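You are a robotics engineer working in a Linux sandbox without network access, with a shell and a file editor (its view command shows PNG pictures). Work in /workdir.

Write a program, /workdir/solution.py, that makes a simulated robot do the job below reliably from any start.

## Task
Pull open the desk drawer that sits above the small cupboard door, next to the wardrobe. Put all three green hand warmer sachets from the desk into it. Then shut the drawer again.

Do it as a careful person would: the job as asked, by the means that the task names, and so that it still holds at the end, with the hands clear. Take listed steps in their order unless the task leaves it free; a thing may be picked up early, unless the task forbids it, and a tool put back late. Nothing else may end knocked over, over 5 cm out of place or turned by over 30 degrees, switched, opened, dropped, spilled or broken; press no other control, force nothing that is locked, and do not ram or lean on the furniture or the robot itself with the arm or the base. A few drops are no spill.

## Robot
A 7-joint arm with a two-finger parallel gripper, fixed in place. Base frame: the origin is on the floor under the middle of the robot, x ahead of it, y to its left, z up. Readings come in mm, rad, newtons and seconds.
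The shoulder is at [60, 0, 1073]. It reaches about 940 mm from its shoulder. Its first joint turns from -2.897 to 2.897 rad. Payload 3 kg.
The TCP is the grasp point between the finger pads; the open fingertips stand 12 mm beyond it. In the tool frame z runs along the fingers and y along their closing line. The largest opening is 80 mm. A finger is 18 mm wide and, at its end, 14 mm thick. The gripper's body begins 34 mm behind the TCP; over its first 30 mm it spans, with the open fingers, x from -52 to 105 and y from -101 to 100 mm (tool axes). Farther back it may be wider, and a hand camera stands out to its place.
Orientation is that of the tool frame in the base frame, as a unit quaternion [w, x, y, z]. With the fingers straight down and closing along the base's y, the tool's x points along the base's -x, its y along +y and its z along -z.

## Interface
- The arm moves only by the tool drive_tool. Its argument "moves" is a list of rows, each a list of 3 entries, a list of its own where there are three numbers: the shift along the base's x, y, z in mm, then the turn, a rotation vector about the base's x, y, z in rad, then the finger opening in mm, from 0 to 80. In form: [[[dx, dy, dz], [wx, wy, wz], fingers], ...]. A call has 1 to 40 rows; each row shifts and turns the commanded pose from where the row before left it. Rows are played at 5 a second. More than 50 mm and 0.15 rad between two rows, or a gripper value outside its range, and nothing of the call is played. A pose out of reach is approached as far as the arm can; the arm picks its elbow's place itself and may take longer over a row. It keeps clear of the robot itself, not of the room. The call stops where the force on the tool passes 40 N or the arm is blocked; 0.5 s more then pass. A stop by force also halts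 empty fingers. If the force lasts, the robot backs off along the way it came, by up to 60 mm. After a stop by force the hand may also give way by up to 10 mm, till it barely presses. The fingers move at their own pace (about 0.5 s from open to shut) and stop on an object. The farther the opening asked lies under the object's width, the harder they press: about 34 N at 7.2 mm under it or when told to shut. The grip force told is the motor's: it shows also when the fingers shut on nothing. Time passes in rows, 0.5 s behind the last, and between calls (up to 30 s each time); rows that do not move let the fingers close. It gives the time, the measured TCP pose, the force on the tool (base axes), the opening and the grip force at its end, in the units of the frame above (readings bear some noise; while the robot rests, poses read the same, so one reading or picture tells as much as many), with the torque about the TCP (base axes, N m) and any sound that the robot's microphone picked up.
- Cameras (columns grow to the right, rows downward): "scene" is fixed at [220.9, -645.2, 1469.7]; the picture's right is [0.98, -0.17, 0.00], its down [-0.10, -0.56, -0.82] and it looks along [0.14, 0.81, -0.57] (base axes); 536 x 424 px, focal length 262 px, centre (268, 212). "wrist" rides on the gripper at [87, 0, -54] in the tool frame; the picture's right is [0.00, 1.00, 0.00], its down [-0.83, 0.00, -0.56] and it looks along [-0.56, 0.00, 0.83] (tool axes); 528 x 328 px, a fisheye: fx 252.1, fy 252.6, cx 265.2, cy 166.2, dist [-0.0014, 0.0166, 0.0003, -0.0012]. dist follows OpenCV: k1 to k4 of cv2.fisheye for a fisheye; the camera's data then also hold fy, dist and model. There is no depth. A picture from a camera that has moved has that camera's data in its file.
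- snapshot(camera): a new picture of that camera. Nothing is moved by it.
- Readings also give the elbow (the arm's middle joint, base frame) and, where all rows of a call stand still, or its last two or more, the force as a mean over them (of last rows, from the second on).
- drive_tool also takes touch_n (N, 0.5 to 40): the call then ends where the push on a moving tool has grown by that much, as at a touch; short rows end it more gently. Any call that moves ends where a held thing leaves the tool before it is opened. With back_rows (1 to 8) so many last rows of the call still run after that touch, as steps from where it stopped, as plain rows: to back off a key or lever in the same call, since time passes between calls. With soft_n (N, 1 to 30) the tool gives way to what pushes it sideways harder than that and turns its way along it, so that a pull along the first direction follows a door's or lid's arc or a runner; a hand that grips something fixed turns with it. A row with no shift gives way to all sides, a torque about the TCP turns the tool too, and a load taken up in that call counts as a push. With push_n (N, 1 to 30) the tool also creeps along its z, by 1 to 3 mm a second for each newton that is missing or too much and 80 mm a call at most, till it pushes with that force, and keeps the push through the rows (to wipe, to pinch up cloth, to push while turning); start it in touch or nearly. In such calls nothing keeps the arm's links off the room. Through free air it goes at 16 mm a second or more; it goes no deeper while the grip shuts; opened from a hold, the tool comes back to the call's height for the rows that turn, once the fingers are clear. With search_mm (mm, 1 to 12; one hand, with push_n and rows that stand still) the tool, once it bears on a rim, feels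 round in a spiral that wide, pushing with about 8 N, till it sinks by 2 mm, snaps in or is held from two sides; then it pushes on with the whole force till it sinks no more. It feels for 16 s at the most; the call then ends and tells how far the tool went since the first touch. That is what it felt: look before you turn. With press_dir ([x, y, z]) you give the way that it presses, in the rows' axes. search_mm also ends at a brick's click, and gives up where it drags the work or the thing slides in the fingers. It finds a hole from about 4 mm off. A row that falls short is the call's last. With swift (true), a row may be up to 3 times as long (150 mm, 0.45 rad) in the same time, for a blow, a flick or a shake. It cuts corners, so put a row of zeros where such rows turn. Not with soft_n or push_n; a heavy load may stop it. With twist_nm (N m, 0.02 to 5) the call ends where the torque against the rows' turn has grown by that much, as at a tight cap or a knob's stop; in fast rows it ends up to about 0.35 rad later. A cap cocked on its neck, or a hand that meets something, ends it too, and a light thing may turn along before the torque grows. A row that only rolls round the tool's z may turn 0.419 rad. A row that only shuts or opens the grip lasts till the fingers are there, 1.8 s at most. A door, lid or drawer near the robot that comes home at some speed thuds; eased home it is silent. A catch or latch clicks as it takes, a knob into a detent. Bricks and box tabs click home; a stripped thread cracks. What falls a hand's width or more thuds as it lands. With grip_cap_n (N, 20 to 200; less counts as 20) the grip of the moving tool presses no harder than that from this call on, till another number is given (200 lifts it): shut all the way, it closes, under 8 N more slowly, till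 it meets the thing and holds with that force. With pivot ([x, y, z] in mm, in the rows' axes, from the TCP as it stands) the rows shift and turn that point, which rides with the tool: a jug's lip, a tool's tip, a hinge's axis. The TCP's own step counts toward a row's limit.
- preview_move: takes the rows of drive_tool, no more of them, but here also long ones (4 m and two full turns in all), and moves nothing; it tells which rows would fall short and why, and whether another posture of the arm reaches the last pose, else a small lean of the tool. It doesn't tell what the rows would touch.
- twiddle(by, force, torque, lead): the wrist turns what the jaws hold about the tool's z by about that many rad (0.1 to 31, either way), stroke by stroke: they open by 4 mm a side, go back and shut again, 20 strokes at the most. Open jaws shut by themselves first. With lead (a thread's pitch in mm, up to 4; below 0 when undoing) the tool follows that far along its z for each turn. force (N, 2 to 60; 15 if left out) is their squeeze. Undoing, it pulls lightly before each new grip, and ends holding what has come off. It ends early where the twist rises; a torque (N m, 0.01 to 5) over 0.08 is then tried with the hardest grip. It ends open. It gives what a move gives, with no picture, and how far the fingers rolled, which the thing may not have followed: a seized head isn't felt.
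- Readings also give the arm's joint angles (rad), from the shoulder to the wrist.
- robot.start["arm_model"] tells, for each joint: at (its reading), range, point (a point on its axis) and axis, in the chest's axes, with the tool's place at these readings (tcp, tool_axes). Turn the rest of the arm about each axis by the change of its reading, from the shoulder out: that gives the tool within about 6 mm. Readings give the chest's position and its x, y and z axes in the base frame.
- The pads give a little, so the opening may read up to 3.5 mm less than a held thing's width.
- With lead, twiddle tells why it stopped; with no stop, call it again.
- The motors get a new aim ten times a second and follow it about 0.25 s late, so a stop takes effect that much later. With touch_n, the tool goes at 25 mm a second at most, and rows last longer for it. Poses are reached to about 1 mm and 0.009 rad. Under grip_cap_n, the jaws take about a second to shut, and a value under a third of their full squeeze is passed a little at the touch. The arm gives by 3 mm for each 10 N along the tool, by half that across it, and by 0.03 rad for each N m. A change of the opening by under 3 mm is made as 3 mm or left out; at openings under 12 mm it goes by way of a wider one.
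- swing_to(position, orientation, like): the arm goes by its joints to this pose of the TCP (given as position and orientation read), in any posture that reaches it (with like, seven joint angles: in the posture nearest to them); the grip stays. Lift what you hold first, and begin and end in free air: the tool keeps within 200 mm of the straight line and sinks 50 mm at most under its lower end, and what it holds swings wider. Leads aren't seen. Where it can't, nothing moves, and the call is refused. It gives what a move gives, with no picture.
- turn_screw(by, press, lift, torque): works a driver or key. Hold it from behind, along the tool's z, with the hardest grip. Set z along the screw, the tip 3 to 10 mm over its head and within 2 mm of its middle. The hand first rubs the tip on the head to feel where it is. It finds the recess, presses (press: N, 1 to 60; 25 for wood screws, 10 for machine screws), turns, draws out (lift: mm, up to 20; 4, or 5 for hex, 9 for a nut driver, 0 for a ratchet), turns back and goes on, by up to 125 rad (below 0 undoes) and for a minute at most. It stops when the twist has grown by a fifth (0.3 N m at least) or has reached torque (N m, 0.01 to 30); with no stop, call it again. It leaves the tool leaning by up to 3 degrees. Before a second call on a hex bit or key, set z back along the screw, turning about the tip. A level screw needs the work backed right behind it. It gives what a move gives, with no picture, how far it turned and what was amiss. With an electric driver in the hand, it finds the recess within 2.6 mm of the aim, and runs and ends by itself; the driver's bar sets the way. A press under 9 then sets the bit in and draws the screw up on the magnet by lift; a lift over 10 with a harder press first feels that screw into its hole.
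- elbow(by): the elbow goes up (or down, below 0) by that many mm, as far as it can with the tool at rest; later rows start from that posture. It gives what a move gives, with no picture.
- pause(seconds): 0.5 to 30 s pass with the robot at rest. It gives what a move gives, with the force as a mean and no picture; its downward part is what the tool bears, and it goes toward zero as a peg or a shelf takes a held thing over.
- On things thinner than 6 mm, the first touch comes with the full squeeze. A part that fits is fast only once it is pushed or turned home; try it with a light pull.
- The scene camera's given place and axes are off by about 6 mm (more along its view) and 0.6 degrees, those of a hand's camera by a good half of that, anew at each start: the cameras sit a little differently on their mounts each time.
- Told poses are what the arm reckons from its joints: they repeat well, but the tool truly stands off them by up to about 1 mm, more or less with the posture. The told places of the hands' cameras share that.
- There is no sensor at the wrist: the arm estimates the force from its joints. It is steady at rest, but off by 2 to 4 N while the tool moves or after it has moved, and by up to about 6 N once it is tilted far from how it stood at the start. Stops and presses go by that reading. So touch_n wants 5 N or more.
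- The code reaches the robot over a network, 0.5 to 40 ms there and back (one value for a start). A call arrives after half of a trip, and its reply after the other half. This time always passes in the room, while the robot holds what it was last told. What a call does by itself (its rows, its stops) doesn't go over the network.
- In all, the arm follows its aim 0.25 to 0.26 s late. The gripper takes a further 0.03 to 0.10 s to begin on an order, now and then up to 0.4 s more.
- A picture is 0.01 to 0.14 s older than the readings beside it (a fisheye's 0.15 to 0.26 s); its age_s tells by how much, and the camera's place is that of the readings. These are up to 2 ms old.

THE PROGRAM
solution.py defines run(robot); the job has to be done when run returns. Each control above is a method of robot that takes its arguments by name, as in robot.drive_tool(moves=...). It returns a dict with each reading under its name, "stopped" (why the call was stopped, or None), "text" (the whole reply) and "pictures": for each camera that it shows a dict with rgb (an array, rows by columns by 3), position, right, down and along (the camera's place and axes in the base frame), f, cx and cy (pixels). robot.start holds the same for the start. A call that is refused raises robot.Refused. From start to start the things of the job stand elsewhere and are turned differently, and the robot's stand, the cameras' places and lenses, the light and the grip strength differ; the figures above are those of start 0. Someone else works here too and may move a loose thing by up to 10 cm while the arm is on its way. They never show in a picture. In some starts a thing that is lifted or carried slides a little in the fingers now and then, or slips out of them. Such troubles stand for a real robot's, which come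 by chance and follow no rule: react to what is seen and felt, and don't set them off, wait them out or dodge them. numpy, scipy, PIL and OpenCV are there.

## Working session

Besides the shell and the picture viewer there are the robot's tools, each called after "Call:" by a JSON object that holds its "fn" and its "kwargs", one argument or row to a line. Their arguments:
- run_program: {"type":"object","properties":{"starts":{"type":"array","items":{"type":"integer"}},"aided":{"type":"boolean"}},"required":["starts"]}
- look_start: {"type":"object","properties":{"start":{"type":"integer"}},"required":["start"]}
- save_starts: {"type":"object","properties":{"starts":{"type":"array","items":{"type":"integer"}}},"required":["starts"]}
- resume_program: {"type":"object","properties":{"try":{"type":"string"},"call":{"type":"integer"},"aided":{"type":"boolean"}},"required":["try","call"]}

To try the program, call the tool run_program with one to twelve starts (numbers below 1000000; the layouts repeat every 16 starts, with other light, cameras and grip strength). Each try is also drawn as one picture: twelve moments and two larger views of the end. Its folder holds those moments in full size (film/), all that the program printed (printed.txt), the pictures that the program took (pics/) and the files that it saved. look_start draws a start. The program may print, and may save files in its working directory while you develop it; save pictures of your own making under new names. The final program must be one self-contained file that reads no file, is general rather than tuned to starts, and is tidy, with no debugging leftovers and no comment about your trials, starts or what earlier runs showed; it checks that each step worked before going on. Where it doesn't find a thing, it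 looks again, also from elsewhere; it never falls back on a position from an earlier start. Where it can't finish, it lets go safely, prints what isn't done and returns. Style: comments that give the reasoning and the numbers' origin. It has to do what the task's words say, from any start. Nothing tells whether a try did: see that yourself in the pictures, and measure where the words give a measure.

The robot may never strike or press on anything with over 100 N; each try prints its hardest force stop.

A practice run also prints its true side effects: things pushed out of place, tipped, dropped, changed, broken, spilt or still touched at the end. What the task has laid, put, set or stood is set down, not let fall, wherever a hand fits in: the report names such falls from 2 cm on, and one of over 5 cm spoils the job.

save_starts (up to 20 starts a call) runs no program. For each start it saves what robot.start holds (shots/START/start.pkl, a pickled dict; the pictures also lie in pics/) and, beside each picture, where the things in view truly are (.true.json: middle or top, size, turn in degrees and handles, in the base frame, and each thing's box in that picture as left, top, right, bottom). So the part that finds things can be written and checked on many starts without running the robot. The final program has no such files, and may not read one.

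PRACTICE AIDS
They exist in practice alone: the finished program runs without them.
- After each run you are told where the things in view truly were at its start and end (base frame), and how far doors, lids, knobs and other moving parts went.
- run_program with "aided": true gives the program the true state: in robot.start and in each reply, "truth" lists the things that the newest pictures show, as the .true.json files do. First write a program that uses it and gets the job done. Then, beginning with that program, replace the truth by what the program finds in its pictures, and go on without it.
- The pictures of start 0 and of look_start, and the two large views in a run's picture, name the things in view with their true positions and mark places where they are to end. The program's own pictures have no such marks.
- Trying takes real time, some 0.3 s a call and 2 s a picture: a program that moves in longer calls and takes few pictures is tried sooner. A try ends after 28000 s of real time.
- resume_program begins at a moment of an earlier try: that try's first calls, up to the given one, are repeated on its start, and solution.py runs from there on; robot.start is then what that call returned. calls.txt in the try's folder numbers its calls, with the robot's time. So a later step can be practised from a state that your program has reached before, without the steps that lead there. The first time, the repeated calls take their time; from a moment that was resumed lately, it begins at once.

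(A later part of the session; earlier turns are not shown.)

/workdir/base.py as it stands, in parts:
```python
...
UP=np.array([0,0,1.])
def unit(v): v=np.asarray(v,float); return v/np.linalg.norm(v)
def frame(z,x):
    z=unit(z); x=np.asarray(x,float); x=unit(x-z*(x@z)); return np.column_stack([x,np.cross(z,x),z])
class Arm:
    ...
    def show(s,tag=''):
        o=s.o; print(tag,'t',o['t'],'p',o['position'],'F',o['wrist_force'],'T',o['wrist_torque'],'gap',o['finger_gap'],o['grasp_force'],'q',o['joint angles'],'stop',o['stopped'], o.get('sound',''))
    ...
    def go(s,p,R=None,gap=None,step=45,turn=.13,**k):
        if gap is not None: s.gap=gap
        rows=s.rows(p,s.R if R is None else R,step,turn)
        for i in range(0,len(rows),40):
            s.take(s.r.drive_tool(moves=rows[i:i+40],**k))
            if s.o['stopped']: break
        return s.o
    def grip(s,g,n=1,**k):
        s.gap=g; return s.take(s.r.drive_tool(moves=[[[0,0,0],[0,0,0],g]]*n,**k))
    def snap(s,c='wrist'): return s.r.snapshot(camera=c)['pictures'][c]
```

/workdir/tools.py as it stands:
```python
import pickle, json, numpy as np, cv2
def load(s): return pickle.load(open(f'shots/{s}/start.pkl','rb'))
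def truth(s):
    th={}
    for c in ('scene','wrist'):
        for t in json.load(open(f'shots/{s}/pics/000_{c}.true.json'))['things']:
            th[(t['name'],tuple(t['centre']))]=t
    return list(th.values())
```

```bash
cd /workdir; ls runs/002_start5 runs/002_start5/*/; cat runs/002_start5/calls.txt; cat > mont.py <<'E'
import sys,cv2,numpy as np
def mont(files,out,cols=3,scale=1.0,gain=1.0):
    ims=[cv2.imread(f) if isinstance(f,str) else f for f in files]
    ims=[cv2.resize(i,None,fx=scale,fy=scale,interpolation=cv2.INTER_CUBIC if scale>1 else cv2.INTER_AREA) for i in ims]
    h=max(i.shape[0] for i in ims); w=max(i.shape[1] for i in ims)
    rows=(len(ims)+cols-1)//cols
    M=np.zeros((rows*h,cols*w,3),np.uint8)
    for k,i in enumerate(ims):
        i=np.clip(i.astype(float)*gain,0,255).astype(np.uint8)
        if isinstance(files[k],str): cv2.putText(i,files[k].split('/')[-1][:-4],(3,12),0,.4,(0,255,255),1)
        M[k//cols*h:k//cols*h+i.shape[0],k%cols*w:k%cols*w+i.shape[1]]=i
    cv2.imwrite(out,M)
if __name__=='__main__':
    mont(sys.argv[4:],'/tmp/m.png',int(sys.argv[1]),float(sys.argv[2]),float(sys.argv[3]))
E
python3 mont.py 3 1 1.5 runs/002_start5/pics/*wrist.png
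```

```text
runs/002_start5:
calls.txt
film
film.png
pics
printed.txt
solution.py

runs/002_start5/film/:
00_0s.png
01_0s.png
02_5s.png
03_5s.png
04_14s.png
05_14s.png
06_14s.png
07_14s.png
08_14s.png
09_14s.png
10_14s.png
11_14s.png

runs/002_start5/pics/:
000_scene.json
000_scene.png
000_wrist.json
000_wrist.png
002_wrist.json
002_wrist.png
004_wrist.json
004_wrist.png
007_wrist.json
007_wrist.png
011_wrist.json
011_wrist.png
012_scene.json
012_scene.png
014_wrist.json
014_wrist.png
015_scene.json
015_scene.png
1 2.1 s drive_tool
2 2.1 s snapshot
3 3.0 s drive_tool
4 3.0 s snapshot
5 5.1 s drive_tool
6 5.1 s snapshot
7 6.6 s drive_tool
8 13.5 s drive_tool
9 13.5 s snapshot
10 13.6 s snapshot
11 14.5 s drive_tool
12 14.5 s snapshot
13 14.5 s snapshot
```

View /tmp/m.png

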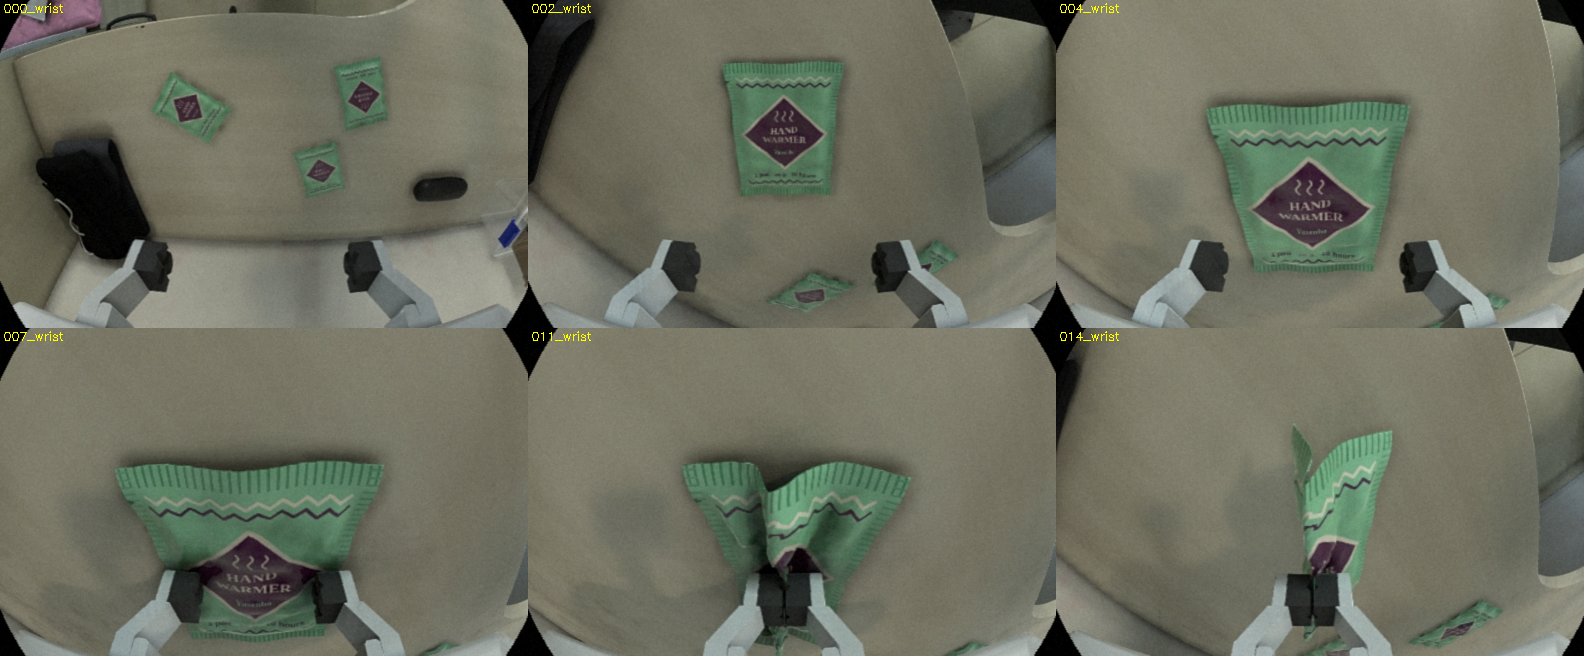

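View /workdir/runs/002_start5/film.png

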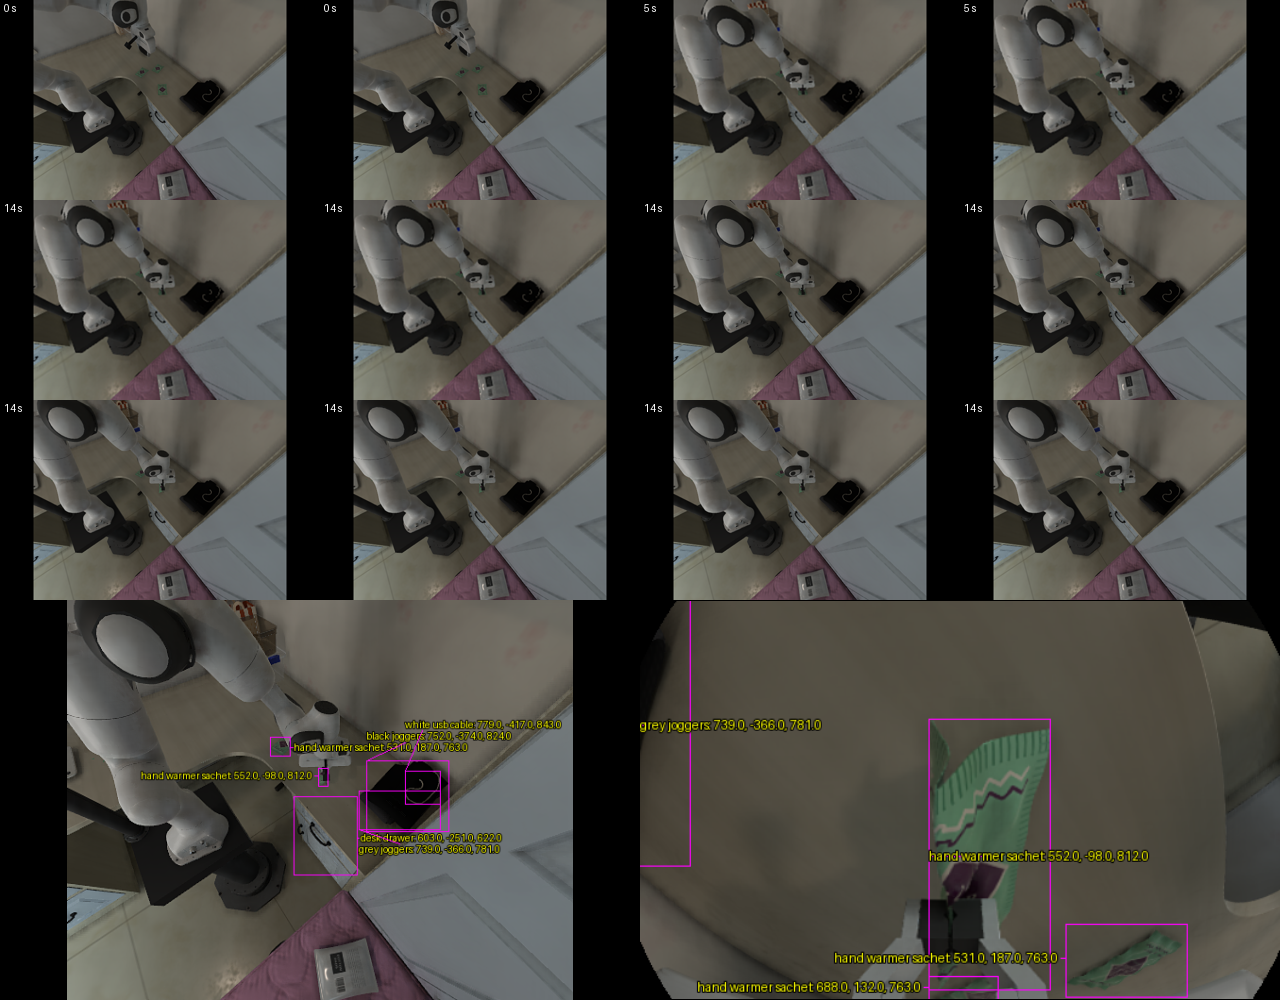

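```bash
cd /workdir; cat >> base.py <<'E'
def project(pic,P):
    d=np.asarray(P,float)-np.asarray(pic['position'])
    x,y,z=d@np.asarray(pic['right']),d@np.asarray(pic['down']),d@np.asarray(pic['along'])
    if pic.get('model')=='fisheye':
        r=np.hypot(x,y)+1e-9; th=np.arctan2(r,z); k=pic['dist']; t2=th*th
        s=th*(1+t2*(k[0]+t2*(k[1]+t2*(k[2]+t2*k[3]))))/r
        ok=th<1.3
        return np.stack([np.where(ok,pic['cx']+pic['f']*x*s,-1e4),np.where(ok,pic['cy']+pic['fy']*y*s,-1e4)],-1)
    ok=z>1; z=np.where(ok,z,1)
    return np.stack([np.where(ok,pic['cx']+pic['f']*x/z,-1e4),np.where(ok,pic['cy']+pic['f']*y/z,-1e4)],-1)
def rays(pic,uv):
    uv=np.asarray(uv,float); x=(uv[...,0]-pic['cx'])/pic['f']; y=(uv[...,1]-pic['cy'])/pic.get('fy',pic['f'])
    if pic.get('model')=='fisheye':
        r=np.hypot(x,y)+1e-9; k=pic['dist']; th=r.copy()
        for _ in range(8):
            t2=th*th; th=r/(1+t2*(k[0]+t2*(k[1]+t2*(k[2]+t2*k[3]))))
        x,y,z=x/r*np.sin(th),y/r*np.sin(th),np.cos(th)
    else: z=np.ones_like(x)
    d=x[...,None]*np.asarray(pic['right'])+y[...,None]*np.asarray(pic['down'])+z[...,None]*np.asarray(pic['along'])
    return d/np.linalg.norm(d,axis=-1,keepdims=True)
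E
cat >> tools.py <<'E'
from base import *
def loadpic(f):
    p=json.load(open(f[:-4]+'.json')); p['rgb']=cv2.imread(f)[...,::-1].copy(); return p
def drawer(s):
    t=[t for t in truth(s) if t['name']=='desk drawer'][0]
    u=unit(t['axis']); return np.array(t['handles'][0],float),u,np.cross(u,UP)   # handle, out, left (seen from the front)
def rect(pic,O,ex,ey,xr,yr,res=2,grid=100,gain=1.6):
    xs=np.arange(xr[0],xr[1],res*np.sign(xr[1]-xr[0])); ys=np.arange(yr[0],yr[1],res*np.sign(yr[1]-yr[0]))
    P=np.asarray(O,float)+xs[None,:,None]*np.asarray(ex,float)+ys[:,None,None]*np.asarray(ey,float)
    uv=project(pic,P).astype(np.float32)
    im=cv2.remap(pic['rgb'],uv[...,0],uv[...,1],cv2.INTER_CUBIC)[...,::-1]
    im=np.clip(im*float(gain),0,255).astype(np.uint8).copy()
    if grid:
        ov=im.copy()
        for g in np.arange(-3000,3000,grid):
            if min(xr)<=g<=max(xr):
                i=int(np.argmin(abs(xs-g))); cv2.line(ov,(i,0),(i,len(ys)),(0,255,255),1); cv2.putText(im,str(g),(i+1,10),0,.33,(0,255,255),1)
            if min(yr)<=g<=max(yr):
                i=int(np.argmin(abs(ys-g))); cv2.line(ov,(0,i),(len(xs),i),(0,255,255),1); cv2.putText(im,str(g),(1,i-1),0,.33,(0,255,255),1)
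        im=cv2.addWeighted(im,.75,ov,.25,0)
    return im
E
python3 -c "
from tools import *
from mont import mont
ims=[]
for s,c in ((14,'wrist'),(11,'wrist'),(5,'scene'),(1,'scene')):
    h,u,v=drawer(s); p=load(s)['pictures'][c]
    ims.append(rect(p,[h[0],h[1],760],v,u,(1200,-500),(-600,800),res=2.2,gain=2))
mont(ims,'/tmp/m.png',2)
"
```

```text
(no output)
```

View /tmp/m.png

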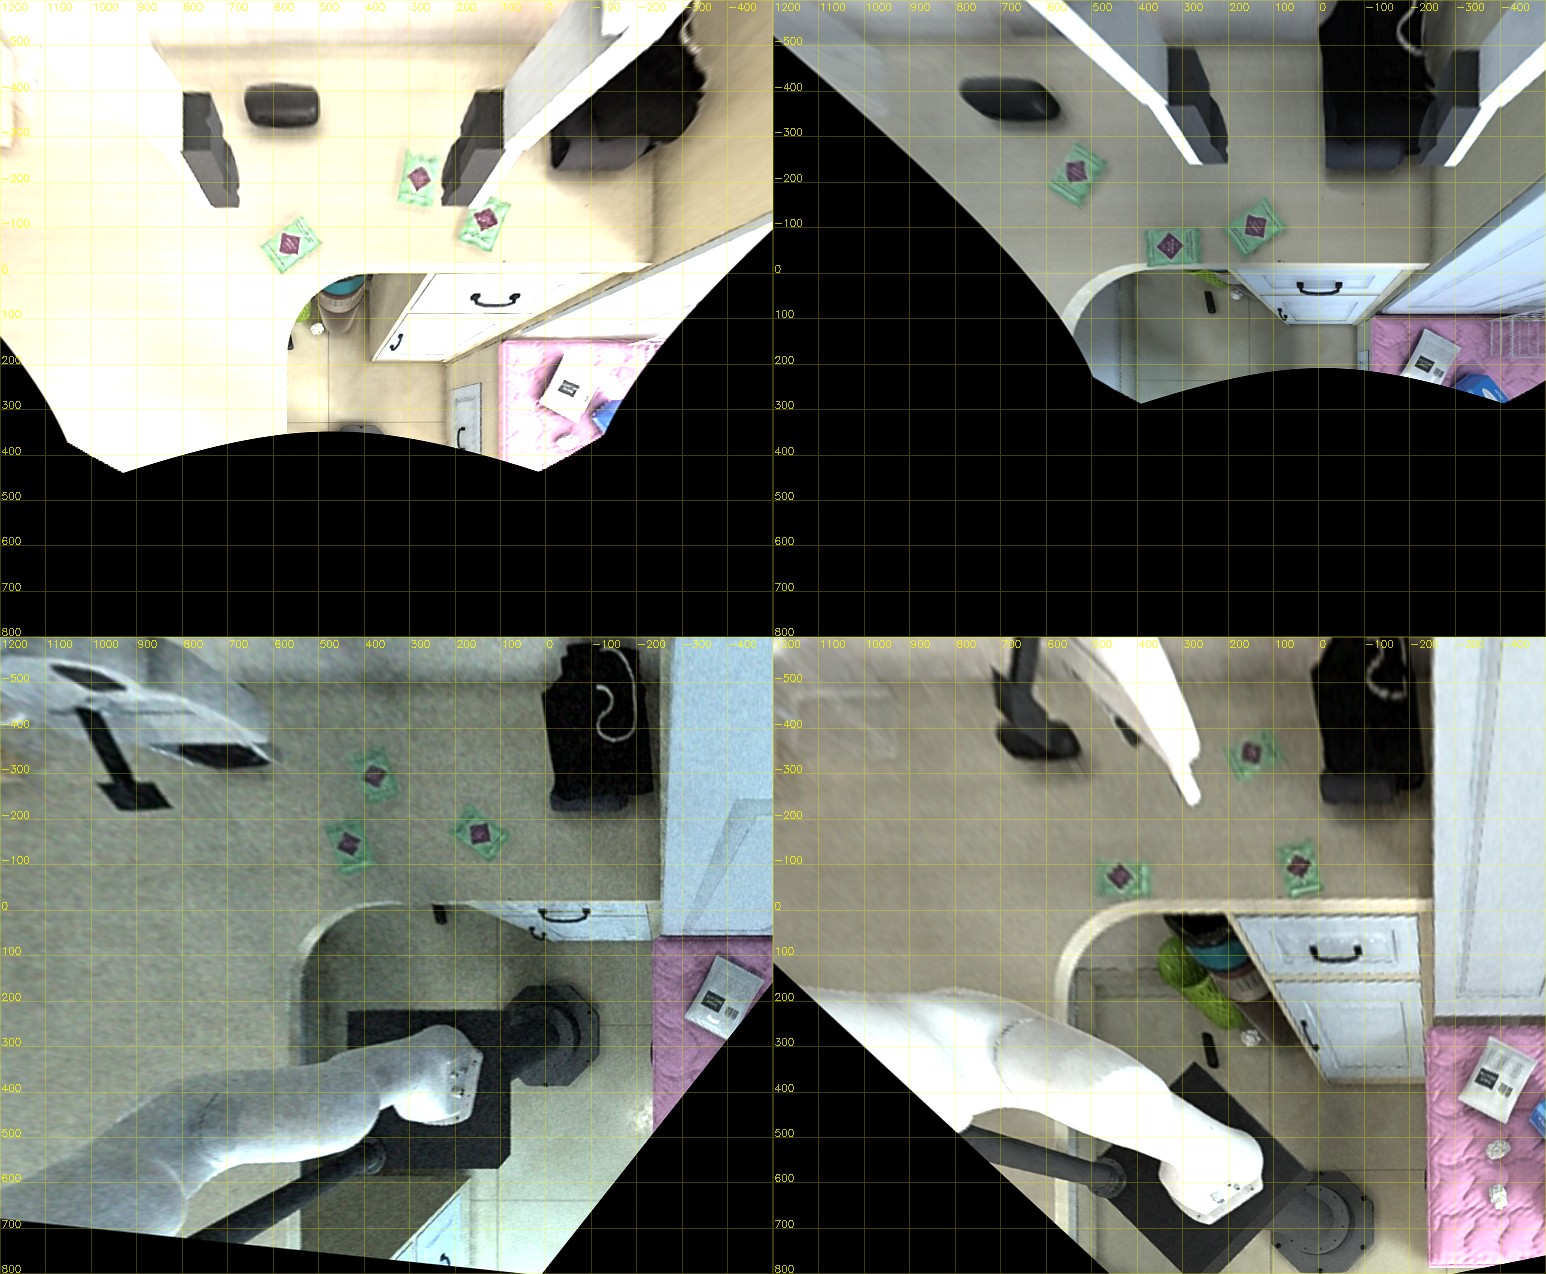

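```bash
cd /workdir; cat > exp.py <<'E'
def run(robot):
    a=Arm(robot)
    t=[t for t in robot.start['truth'] if t['name']=='desk drawer'][0]
    h=np.array(t['handles'][0],float); u=unit(t['axis']); v=np.cross(u,UP)
    def pose(tilt): # tilt from vertical, toward the drawer
        z=-UP*np.cos(tilt)-u*np.sin(tilt); return frame(z,u)
    a.go(h+u*120+UP*330,pose(0)); a.show(); a.snap()
    a.go(h+u*150+UP*150,pose(0.2)); a.show(); a.snap()
    a.go(h+u*120+UP*30,pose(0.3)); a.show(); a.snap()
    a.go(h+u*120+UP*30+v*100,pose(0.3)); a.show(); a.snap()
    a.go(h+u*120+UP*30-v*80,pose(0.3)); a.show(); a.snap()
    a.go(h+u*90+UP*30,pose(0.3)); a.show(); a.snap(); a.snap('scene')
    a.go(h+u*150+UP*330,pose(0.3))
    a.go(h+u*150+UP*330,pose(1.0)); a.show(); a.snap(); a.snap('scene')
E
cat base.py exp.py > solution.py
```

```text
(no output)
```

Call:
{"fn": "run_program", "kwargs": {
  "starts": [3],
  "aided": true
}}

```text
start 3: the program ran to its end; ended at 16 s after 17 calls; force stops 0; side effects: none; picture: runs/003_start3/film.png
truly, at the start (base frame, mm): desk drawer middle [803.0, -301.0, 622.0], slid to 0.0 (shut 0.0, open 360.0); hand warmer sachet middle [675.0, -254.0, 763.0], turned 74.0 degrees; hand warmer sachet middle [814.0, 185.0, 763.0], turned -127.0 degrees; hand warmer sachet middle [945.0, 5.0, 763.0], turned -84.0 degrees
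truly, at the end (base frame, mm): desk drawer middle [803.0, -301.0, 622.0], slid to 0.0 (shut 0.0, open 360.0); hand warmer sachet middle [675.0, -254.0, 763.0], turned 74.0 degrees; hand warmer sachet middle [814.0, 185.0, 763.0], turned -127.0 degrees; hand warmer sachet middle [945.0, 5.0, 763.0], turned -84.0 degrees
truly, parts that move: desk drawer slides from 0 (shut) to 360 (open) mm: 0 at the start, 0 to 0 on the way, 0 at the end; desk cupboard door turns from 0 (shut) to 88 (open) degrees: 0 at the start, 0 to 0 on the way, 0 at the end
 t 3.7 p [468.9, -301.3, 969.7] F [-0.1, 1.0, -0.1] T [-0.16, 0.09, 0.01] gap 80.0 0.1 q [0.12, 0.026, -0.757, 2.33, 0.026, 0.792, -0.653] stop None 
 t 5.2 p [438.3, -301.8, 790.6] F [-1.1, 0.2, 0.1] T [-0.02, -0.09, 0.21] gap 80.0 0.1 q [-0.243, 0.421, -0.328, 2.426, 1.028, 0.274, -1.529] stop None 
 t 6.4 p [467.8, -302.9, 669.7] F [-0.3, -0.2, -0.5] T [0.04, -0.03, 0.2] gap 80.0 0.0 q [-0.492, 0.798, -0.038, 2.098, 1.698, 0.176, -2.189] stop None 
 t 7.5 p [467.8, -201.7, 670.4] F [0.2, -1.8, -0.3] T [0.09, 0.09, 0.18] gap 80.0 0.1 q [-0.286, 0.754, -0.051, 2.182, 2.131, 0.152, -2.44] stop None 
 t 9.3 p [467.4, -381.6, 669.9] F [-1.1, 1.0, -2.3] T [-0.07, -0.07, 0.05] gap 80.0 0.0 q [-0.55, 0.853, -0.124, 1.995, 1.368, 0.269, -1.948] stop None 
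 t 11.0 p [497.6, -303.7, 669.5] F [-0.2, -0.5, -0.6] T [0.01, 0.02, 0.13] gap 80.0 0.1 q [-0.492, 0.826, -0.005, 2.046, 1.552, 0.141, -2.026] stop None 
 t 15.4 p [437.8, -301.3, 970.4] F [-1.5, -1.5, -2.4] T [0.0, -0.33, 0.15] gap 80.0 0.0 q [0.003, -0.164, -0.778, 2.616, 1.812, 0.559, -2.436] stop None
```

```bash
cd /workdir; python3 mont.py 3 1 1.5 $(ls runs/003_start3/pics/*.png | tail -n +3)
```

```text
(no output)
```

View /tmp/m.png

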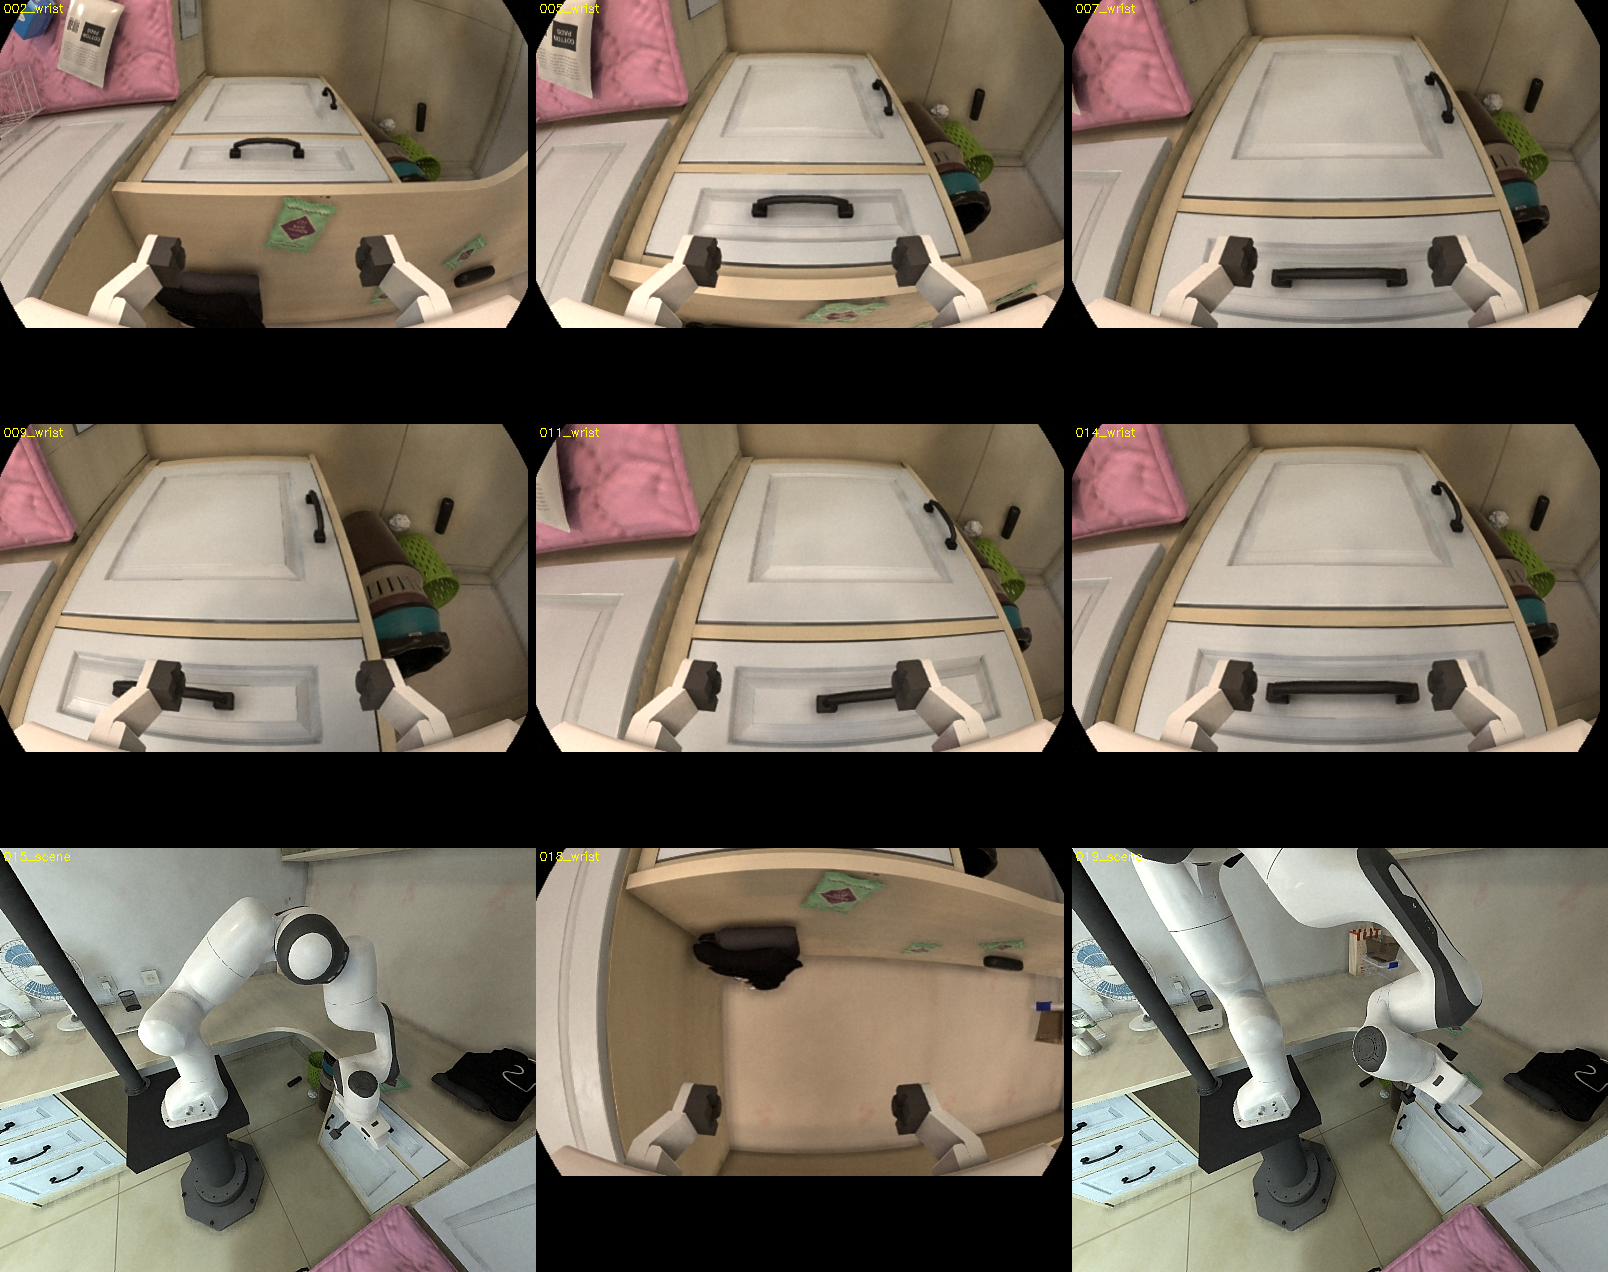

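```bash
cd /workdir; python3 -c "
from tools import *
from mont import mont
h,u,v=drawer(3)
P=[loadpic(f'runs/003_start3/pics/{n:03d}_wrist.png') for n in (2,5,7,9,11,14)]
# depth of front: photo-consistency
for name,(vr,zr) in dict(drawer=((-200,200),(540,590)),door=((-200,100),(300,520)),left=((80,200),(540,700))).items():
  best=[]
  for d in range(-50,-10,1):
    I=[rect(p,[h[0],h[1],0]+u*d,v,UP,vr,zr,res=1,grid=0,gain=1).mean(2) for p in (P[0],P[1],P[2])]
    I=[i-cv2.GaussianBlur(i,(0,0),6) for i in I]
    best.append((np.corrcoef(I[0].ravel(),I[2].ravel())[0,1]+np.corrcoef(I[1].ravel(),I[2].ravel())[0,1],d))
  print(name,sorted(best)[-3:])
ims=[rect(p,[h[0],h[1],0]+u*-30,v,UP,(300,-300),(800,450),res=.8,grid=50,gain=1.5) for p in (P[1],P[2])]
ims+=[rect(p,[h[0],h[1],640],v,u,(100,-100),(-70,40),res=.27,grid=10,gain=2.5) for p in (P[0],load(11)['pictures']['wrist'])[:1]]
h,u,v=drawer(11)
ims+=[rect(load(11)['pictures']['wrist'],[h[0],h[1],640],v,u,(100,-100),(-70,40),res=.27,grid=10,gain=2.5)]
mont(ims,'/tmp/m.png',2)
"
```

```text
drawer [(np.float64(1.0728692958104198), -35), (np.float64(1.1245754077650978), -33), (np.float64(1.1577490014333474), -34)]
door [(np.float64(1.449551409883345), -25), (np.float64(1.4808899211132134), -27), (np.float64(1.5024799288620954), -26)]
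left [(np.float64(0.6710808228265155), -33), (np.float64(0.6987874459864444), -35), (np.float64(0.7193421443422781), -34)]
```

View /tmp/m.png

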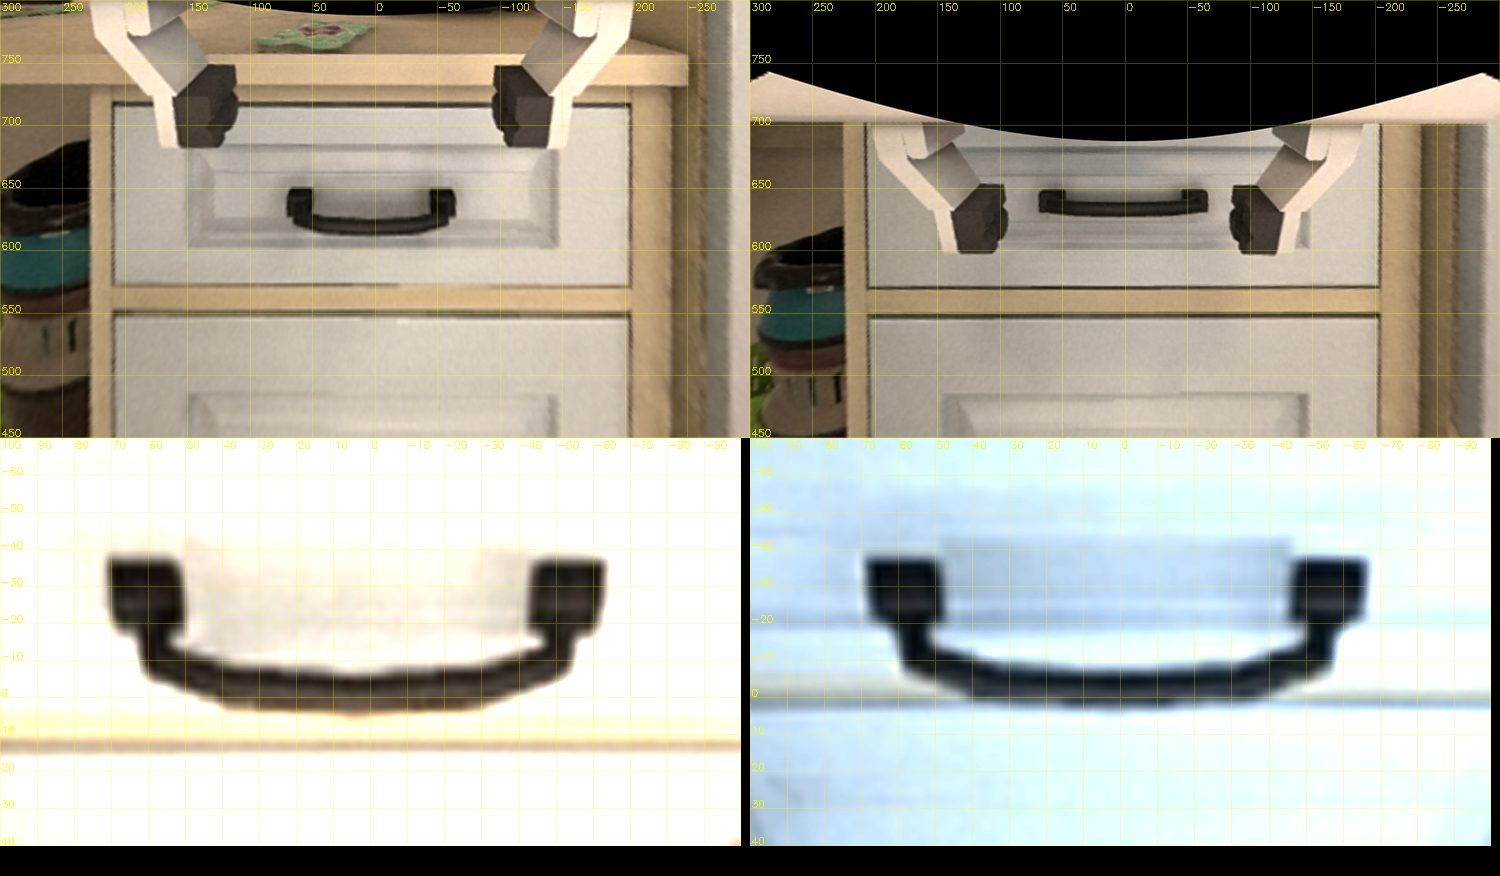

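```bash
cd /workdir; cat >> base.py <<'E'
class Kin:
    def __init__(s,start):
        m=start['arm_model']; C=np.array(start['chest axes'],float).T; c=np.array(start['chest position'],float)
        s.q0=np.array(m['at']); s.lim=np.array(m['range']); s.pt=np.array(m['point'])@C.T+c; s.ax=np.array([unit(a) for a in np.array(m['axis'])@C.T])
        s.tcp=C@np.array(m['tcp'])+c; s.R0=Rot.from_matrix(C@np.array(m['tool_axes']).T).as_matrix()
    def fk(s,q):
        R=np.eye(3); t=np.zeros(3); P=[];A=[]
        Rs=Rot.from_rotvec(s.ax*(q-s.q0)[:,None]).as_matrix()
        for p,a,r in zip(s.pt,s.ax,Rs):
            P.append(R@p+t); A.append(R@a); t=t+R@(p-r@p); R=R@r
        return R@s.tcp+t,R@s.R0,np.array(P),np.array(A)
    def ik(s,p,R,q,it=60,null=.0):
        q=np.array(q,float); mid=s.lim.mean(1); half=(s.lim[:,1]-s.lim[:,0])/2
        for i in range(it):
            t,Rt,P,A=s.fk(q); e=np.r_[(p-t)/300,Rot.from_matrix(R@Rt.T).as_rotvec()]
            J=np.vstack([np.cross(A,t-P).T/300,A.T]); Ji=J.T@np.linalg.inv(J@J.T+1e-3*np.eye(6))
            g=-((q-mid)/half)**5*(null if i<it-10 else 0)
            d=Ji@e+(np.eye(7)-Ji@J)@g; d*=min(1,.3/max(abs(d).max(),1e-9)); q=np.clip(q+d,s.lim[:,0],s.lim[:,1])
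            if null==0 and np.linalg.norm(e)<1e-3: break
        return q,np.linalg.norm(e)
E
cat > t1.py <<'E'
from tools import *
np.set_printoptions(precision=2,suppress=True,linewidth=200)
def grasp(u,v,th,ps,side):
    f=-u*np.cos(th)-UP*np.sin(th); z=f*np.cos(ps)+v*np.sin(ps); return frame(z,v*side)
for s in (5,3,11,0,1,13,6,9):
    st=load(s); K=Kin(st); h,u,v=drawer(s)
    for th,ps,side in ((10,35,1),(10,35,-1)):
        R=grasp(u,v,np.radians(th),np.radians(ps),side)
        q=np.array(st['joint angles']); p0,R0,_,_=K.fk(q)
        way=[(p0,R0),(h+u*130+UP*330,frame(-UP,u)),(h+u*130+UP*200-v*50,R),(h+u*80-v*50,R),(h,R),(h+u*230,R)]
        out=[]
        for (a,Ra),(b,Rb) in zip(way,way[1:]):
            w=Rot.from_matrix(Rb@Ra.T).as_rotvec(); em=0
            for f in np.linspace(0,1,12)[1:]:
                q,e=K.ik(a+(b-a)*f,Rot.from_rotvec(w*f).as_matrix()@Ra,q,it=20,null=.3); em=max(em,e)
            out.append((q,em))
        print(s,side,[round(float(e),2) for _,e in out],out[3][0],out[4][0])
E
python3 t1.py
```

```text
5 1 [0.0, 0.0, 0.0, 0.0, 0.0] [ 1.14 -1.41 -2.48  2.12  0.58  0.78 -1.09] [ 0.49 -1.37 -2.56  2.19 -0.09  1.07 -0.86]
5 -1 [0.0, 0.0, 0.02, 0.08, 0.06] [ 0.72 -1.73 -2.37  2.14 -0.25  0.69 -3.65] [ 0.06 -1.71 -2.42  2.15 -0.64  1.25 -3.6 ]
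3 1 [0.0, 0.0, 0.0, 0.0, 0.0] [-0.98  1.28  0.17  1.55  1.49  1.28 -1.14] [-1.23  1.13 -0.02  1.94  1.28  1.46 -1.4 ]
3 -1 [0.0, 0.04, 0.38, 0.37, 0.59] [ 0.1   1.73 -0.99  1.65  2.86  2.12 -3.65] [ 0.08  1.73 -1.    2.07  2.86  2.7  -3.65]
11 1 [0.0, 0.0, 0.0, 0.0, 0.0] [ 1.55 -1.46 -2.4   1.94  1.    0.69 -1.24] [ 0.96 -1.35 -2.57  2.3   0.48  0.77 -1.17]
11 -1 [0.0, 0.0, 0.15, 0.28, 0.26] [ 1.13 -1.73 -2.24  2.04 -0.04  0.41 -3.65] [ 0.41 -1.73 -2.51  2.3  -0.52  0.78 -3.61]
0 1 [0.0, 0.0, 0.0, 0.0, 0.0] [ 2.24 -1.53 -2.37  2.15  1.1   0.53 -1.48] [ 1.69 -1.34 -2.67  2.49  0.49  0.64 -1.35]
0 -1 [0.0, 0.4, 0.19, 0.38, 0.35] [-1.36  1.73  0.76  2.27 -0.21  0.24 -3.65] [-2.18  1.71  0.43  2.46 -0.78  0.77 -3.58]
1 1 [0.0, 0.0, 0.0, 0.0, 0.0] [-0.16  1.23  0.27  1.73  1.6   1.16 -1.28] [-0.45  1.09  0.1   2.15  1.36  1.32 -1.55]
1 -1 [0.0, 0.1, 0.27, 0.26, 0.51] [ 1.13  1.73 -0.9   1.84  2.86  2.06 -3.65] [ 1.14  1.73 -0.81  2.27  2.86  2.61 -3.65]
13 1 [0.0, 0.0, 0.0, 0.0, 0.0] [ 1.92 -1.45 -2.45  2.19  0.61  0.66 -1.15] [ 1.28 -1.35 -2.61  2.3  -0.08  0.96 -0.91]
13 -1 [0.0, 0.17, 0.03, 0.12, 0.09] [ 1.53 -1.73 -2.41  2.22 -0.27  0.58 -3.65] [ 0.78 -1.71 -2.49  2.26 -0.72  1.19 -3.58]
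6 1 [0.0, 0.0, 0.0, 0.0, 0.0] [-1.57  1.35  0.07  1.37  1.65  1.31 -1.04] [-1.68  1.16 -0.19  1.88  1.56  1.61 -1.37]
6 -1 [0.0, 0.17, 0.3, 0.29, 0.44] [-0.72  1.73 -0.99  1.46  2.86  1.95 -3.65] [-0.65  1.73 -0.98  2.    2.86  2.52 -3.65]
9 1 [0.0, 0.0, 0.0, 0.0, 0.0] [ 0.91 -1.53 -2.4   1.57  0.87  0.83 -0.97] [ 0.34 -1.41 -2.48  2.02  0.52  0.87 -1.02]
9 -1 [0.0, 0.0, 0.14, 0.22, 0.21] [ 0.62 -1.73 -2.13  1.64  0.16  0.62 -3.65] [-0.05 -1.73 -2.33  2.04 -0.22  0.79 -3.65]
```

```bash
cd /workdir; cat > exp.py <<'E'
def run(robot):
    a=Arm(robot)
    t=[t for t in robot.start['truth'] if t['name']=='desk drawer'][0]
    h=np.array(t['handles'][0],float); u=unit(t['axis']); v=np.cross(u,UP)
    th,ps=np.radians([10,35])
    f=-u*np.cos(th)-UP*np.sin(th); z=f*np.cos(ps)+v*np.sin(ps); G=frame(z,v); D=frame(-UP,u)
    a.go(h+u*130+UP*400,D); a.show('look')
    o=robot.preview_move(moves=a.rows(h+u*100-v*40+UP*260,G)); print(o['text'], list(o.keys()))
    a.go(h+u*100-v*40+UP*260,G); a.show('turned')
    a.go(h-z*70,G,gap=50); a.show('pre'); a.snap(); a.snap('scene')
    a.go(h-z*15,G)
    a.go(h+z*40,G,touch_n=6,step=4); a.show('touch'); print('u',(a.p-h)@u,(a.p-h)@v); a.snap()
    a.go(h-u*4,G); a.grip(0); a.show('grip'); a.snap()
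    a.go(a.p+u*30,G,step=6); a.show('pull')
    a.go(h+u*216,G,step=20); a.show('pull'); a.snap('scene')
    a.grip(50); a.go(a.p-z*50); a.show('off')
    a.go(a.p+UP*260); a.show('up')
    a.go(h+u*100+UP*300-v*30,D); a.show('look'); a.snap(); a.snap('scene')
E
cat base.py exp.py > solution.py
```

```text
(no output)
```

Call:
{"fn": "run_program", "kwargs": {
  "starts": [3,5],
  "aided": true
}}

```text
start 3: the program ran to its end; ended at 27 s after 21 calls; force stops 0; side effects: none; picture: runs/004_start3/film.png
truly, at the start (base frame, mm): desk drawer middle [803.0, -301.0, 622.0], slid to 0.0 (shut 0.0, open 360.0); hand warmer sachet middle [675.0, -254.0, 763.0], turned 74.0 degrees; hand warmer sachet middle [814.0, 185.0, 763.0], turned -127.0 degrees; hand warmer sachet middle [945.0, 5.0, 763.0], turned -84.0 degrees
truly, at the end (base frame, mm): desk drawer middle [583.0, -302.0, 622.0], slid to 220.0 (shut 0.0, open 360.0); hand warmer sachet middle [675.0, -254.0, 763.0], turned 74.0 degrees; desk drawer top [629.0, -302.0, 583.0], turned -90.0 degrees; hand warmer sachet middle [814.0, 185.0, 763.0], turned -127.0 degrees; hand warmer sachet middle [945.0, 5.0, 763.0], turned -84.0 degrees
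truly, parts that move: desk drawer slides from 0 (shut) to 360 (open) mm: 0 at the start, 0 to 220 on the way, 220 at the end; desk cupboard door turns from 0 (shut) to 88 (open) degrees: 0 at the start, 0 to 0 on the way, 0 at the end
look t 3.7 p [458.4, -301.6, 1040.1] F [-0.9, 0.8, 0.2] T [-0.07, -0.08, 0.09] gap 80.0 0.1 q [0.14, -0.148, -0.77, 2.278, -0.124, 0.976, -0.553] stop None 
every row is in reach ['stopped', 'text', 'every row is in reach', 'truth', 'pictures']
turned t 7.1 p [487.7, -342.6, 900.0] F [-2.5, 0.5, -2.7] T [0.22, -0.5, 0.08] gap 80.0 0.0 q [-0.457, 0.639, -0.634, 2.114, 1.644, 1.782, -0.984] stop None 
pre t 9.7 p [531.0, -342.2, 649.1] F [-1.7, -0.7, -4.2] T [0.33, -0.5, 0.28] gap 50.0 0.1 q [-0.602, 1.304, -0.41, 1.595, 1.859, 1.74, -1.121] stop None 
touch t 13.1 p [599.0, -294.9, 638.0] F [-3.4, -0.5, -3.4] T [0.19, -0.51, 0.04] gap 50.0 0.3 q [-0.518, 1.323, -0.332, 1.546, 1.955, 1.632, -1.093] stop stopped in row 9: the force on the tool changed by as much as was asked; the commanded pose now lies on the row's line, as far along as the tool got 
u -11.0 7.100000000000023
grip t 14.9 p [590.9, -301.7, 638.9] F [-2.5, -2.6, -3.8] T [0.36, -0.45, -0.03] gap 11.0 29.4 q [-0.525, 1.316, -0.342, 1.559, 1.941, 1.634, -1.087] stop None 
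pull t 16.5 p [562.7, -301.6, 639.0] F [3.0, -3.1, -5.8] T [0.38, -0.5, 0.0] gap 11.0 29.2 q [-0.546, 1.297, -0.353, 1.625, 1.911, 1.676, -1.138] stop None 
pull t 19.0 p [371.0, -301.2, 638.9] F [-0.9, -1.6, -9.5] T [0.48, -0.75, 0.33] gap 11.0 29.3 q [-0.66, 1.278, -0.511, 1.916, 1.702, 1.915, -1.421] stop None 
off t 21.3 p [329.8, -330.4, 648.6] F [-1.1, -0.2, -3.9] T [0.22, -0.57, 0.01] gap 50.0 0.0 q [-0.728, 1.288, -0.565, 1.888, 1.627, 1.962, -1.433] stop None 
up t 23.1 p [330.1, -329.7, 908.1] F [-1.2, -0.8, -4.8] T [0.44, -0.65, 0.09] gap 50.0 0.0 q [-0.438, 0.621, -0.939, 2.318, 1.393, 1.995, -1.192] stop None 
look t 27.1 p [488.2, -332.5, 940.5] F [-0.5, 0.8, -0.5] T [-0.24, 0.02, 0.2] gap 50.0 0.0 q [0.6, 0.6, -1.326, 2.178, 0.745, 0.958, -1.171] stop None

start 5: the program ran to its end; ended at 24 s after 21 calls; force stops 0; side effects: none; picture: runs/004_start5/film.png
truly, at the start (base frame, mm): desk drawer middle [603.0, -251.0, 622.0], slid to 0.0 (shut 0.0, open 360.0); hand warmer sachet middle [558.0, -100.0, 763.0], turned 144.0 degrees; hand warmer sachet middle [531.0, 187.0, 763.0], turned -72.0 degrees; hand warmer sachet middle [688.0, 132.0, 763.0], turned 109.0 degrees
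truly, at the end (base frame, mm): desk drawer middle [383.0, -251.0, 622.0], slid to 220.0 (shut 0.0, open 360.0); hand warmer sachet middle [558.0, -100.0, 763.0], turned 144.0 degrees; desk drawer top [429.0, -251.0, 583.0], turned -90.0 degrees; hand warmer sachet middle [531.0, 187.0, 763.0], turned -72.0 degrees; hand warmer sachet middle [688.0, 132.0, 763.0], turned 109.0 degrees
truly, parts that move: desk drawer slides from 0 (shut) to 360 (open) mm: 0 at the start, 0 to 220 on the way, 220 at the end; desk cupboard door turns from 0 (shut) to 88 (open) degrees: 0 at the start, 0 to 0 on the way, 0 at the end
look t 2.5 p [256.9, -251.1, 1039.2] F [-1.5, -0.8, 0.4] T [0.15, -0.32, 0.06] gap 79.9 0.0 q [-0.393, -0.796, -0.499, 2.787, -0.389, 1.115, -0.581] stop None 
every row is in reach ['stopped', 'text', 'every row is in reach', 'truth', 'pictures']
turned t 5.8 p [289.1, -291.6, 900.4] F [-4.1, -1.1, -4.3] T [0.12, -0.84, 0.03] gap 79.9 0.1 q [0.527, -0.754, -2.016, 2.538, 0.62, 1.119, -0.813] stop None 
pre t 7.6 p [331.1, -290.7, 650.1] F [-3.5, -3.6, -2.5] T [0.28, -0.57, 0.36] gap 50.0 0.0 q [0.99, -1.374, -2.485, 2.103, 0.412, 0.883, -0.993] stop None 
touch t 10.9 p [399.2, -243.7, 638.5] F [-5.6, -3.5, -3.2] T [0.06, -0.6, 0.07] gap 50.0 0.0 q [1.077, -1.487, -2.435, 2.131, 0.469, 0.707, -1.028] stop stopped in row 9: the force on the tool changed by as much as was asked; the commanded pose now lies on the row's line, as far along as the tool got 
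u -11.199999999999989 7.300000000000011
grip t 12.8 p [391.2, -250.6, 638.5] F [-4.4, -2.7, -5.8] T [0.15, -0.58, 0.23] gap 11.2 39.1 q [1.079, -1.466, -2.443, 2.121, 0.461, 0.735, -1.005] stop None 
pull t 14.3 p [362.8, -250.8, 638.6] F [-1.3, -2.8, -4.9] T [0.35, -0.61, 0.54] gap 11.2 39.3 q [1.023, -1.44, -2.473, 2.149, 0.435, 0.771, -1.03] stop None 
pull t 16.8 p [170.9, -250.7, 638.5] F [-3.3, -0.1, -8.9] T [0.11, -0.8, 0.26] gap 11.2 39.1 q [0.791, -1.236, -2.695, 2.182, 0.274, 1.082, -1.131] stop None 
off t 19.0 p [130.7, -280.2, 648.5] F [-5.6, -2.0, -3.7] T [0.27, -0.84, -0.05] gap 50.0 0.1 q [0.717, -1.215, -2.674, 2.108, 0.194, 1.183, -1.065] stop None 
up t 20.7 p [131.0, -279.1, 908.1] F [-3.7, -3.8, -2.5] T [0.11, -0.67, 0.16] gap 50.0 0.0 q [0.387, -0.459, -2.253, 2.512, 0.494, 1.517, -0.998] stop None 
look t 24.0 p [287.3, -281.4, 940.2] F [-1.8, 0.3, 0.3] T [0.03, -0.54, 0.05] gap 50.0 0.1 q [1.101, 0.867, -1.906, 2.738, 0.984, 1.056, -1.611] stop None
```

```bash
cd /workdir; python3 mont.py 4 .75 1.5 $(ls runs/004_start3/pics/*.png | tail -n +3) $(ls runs/004_start5/pics/*.png | tail -n +3|grep -e scene -e 02._w)
```

```text
(no output)
```

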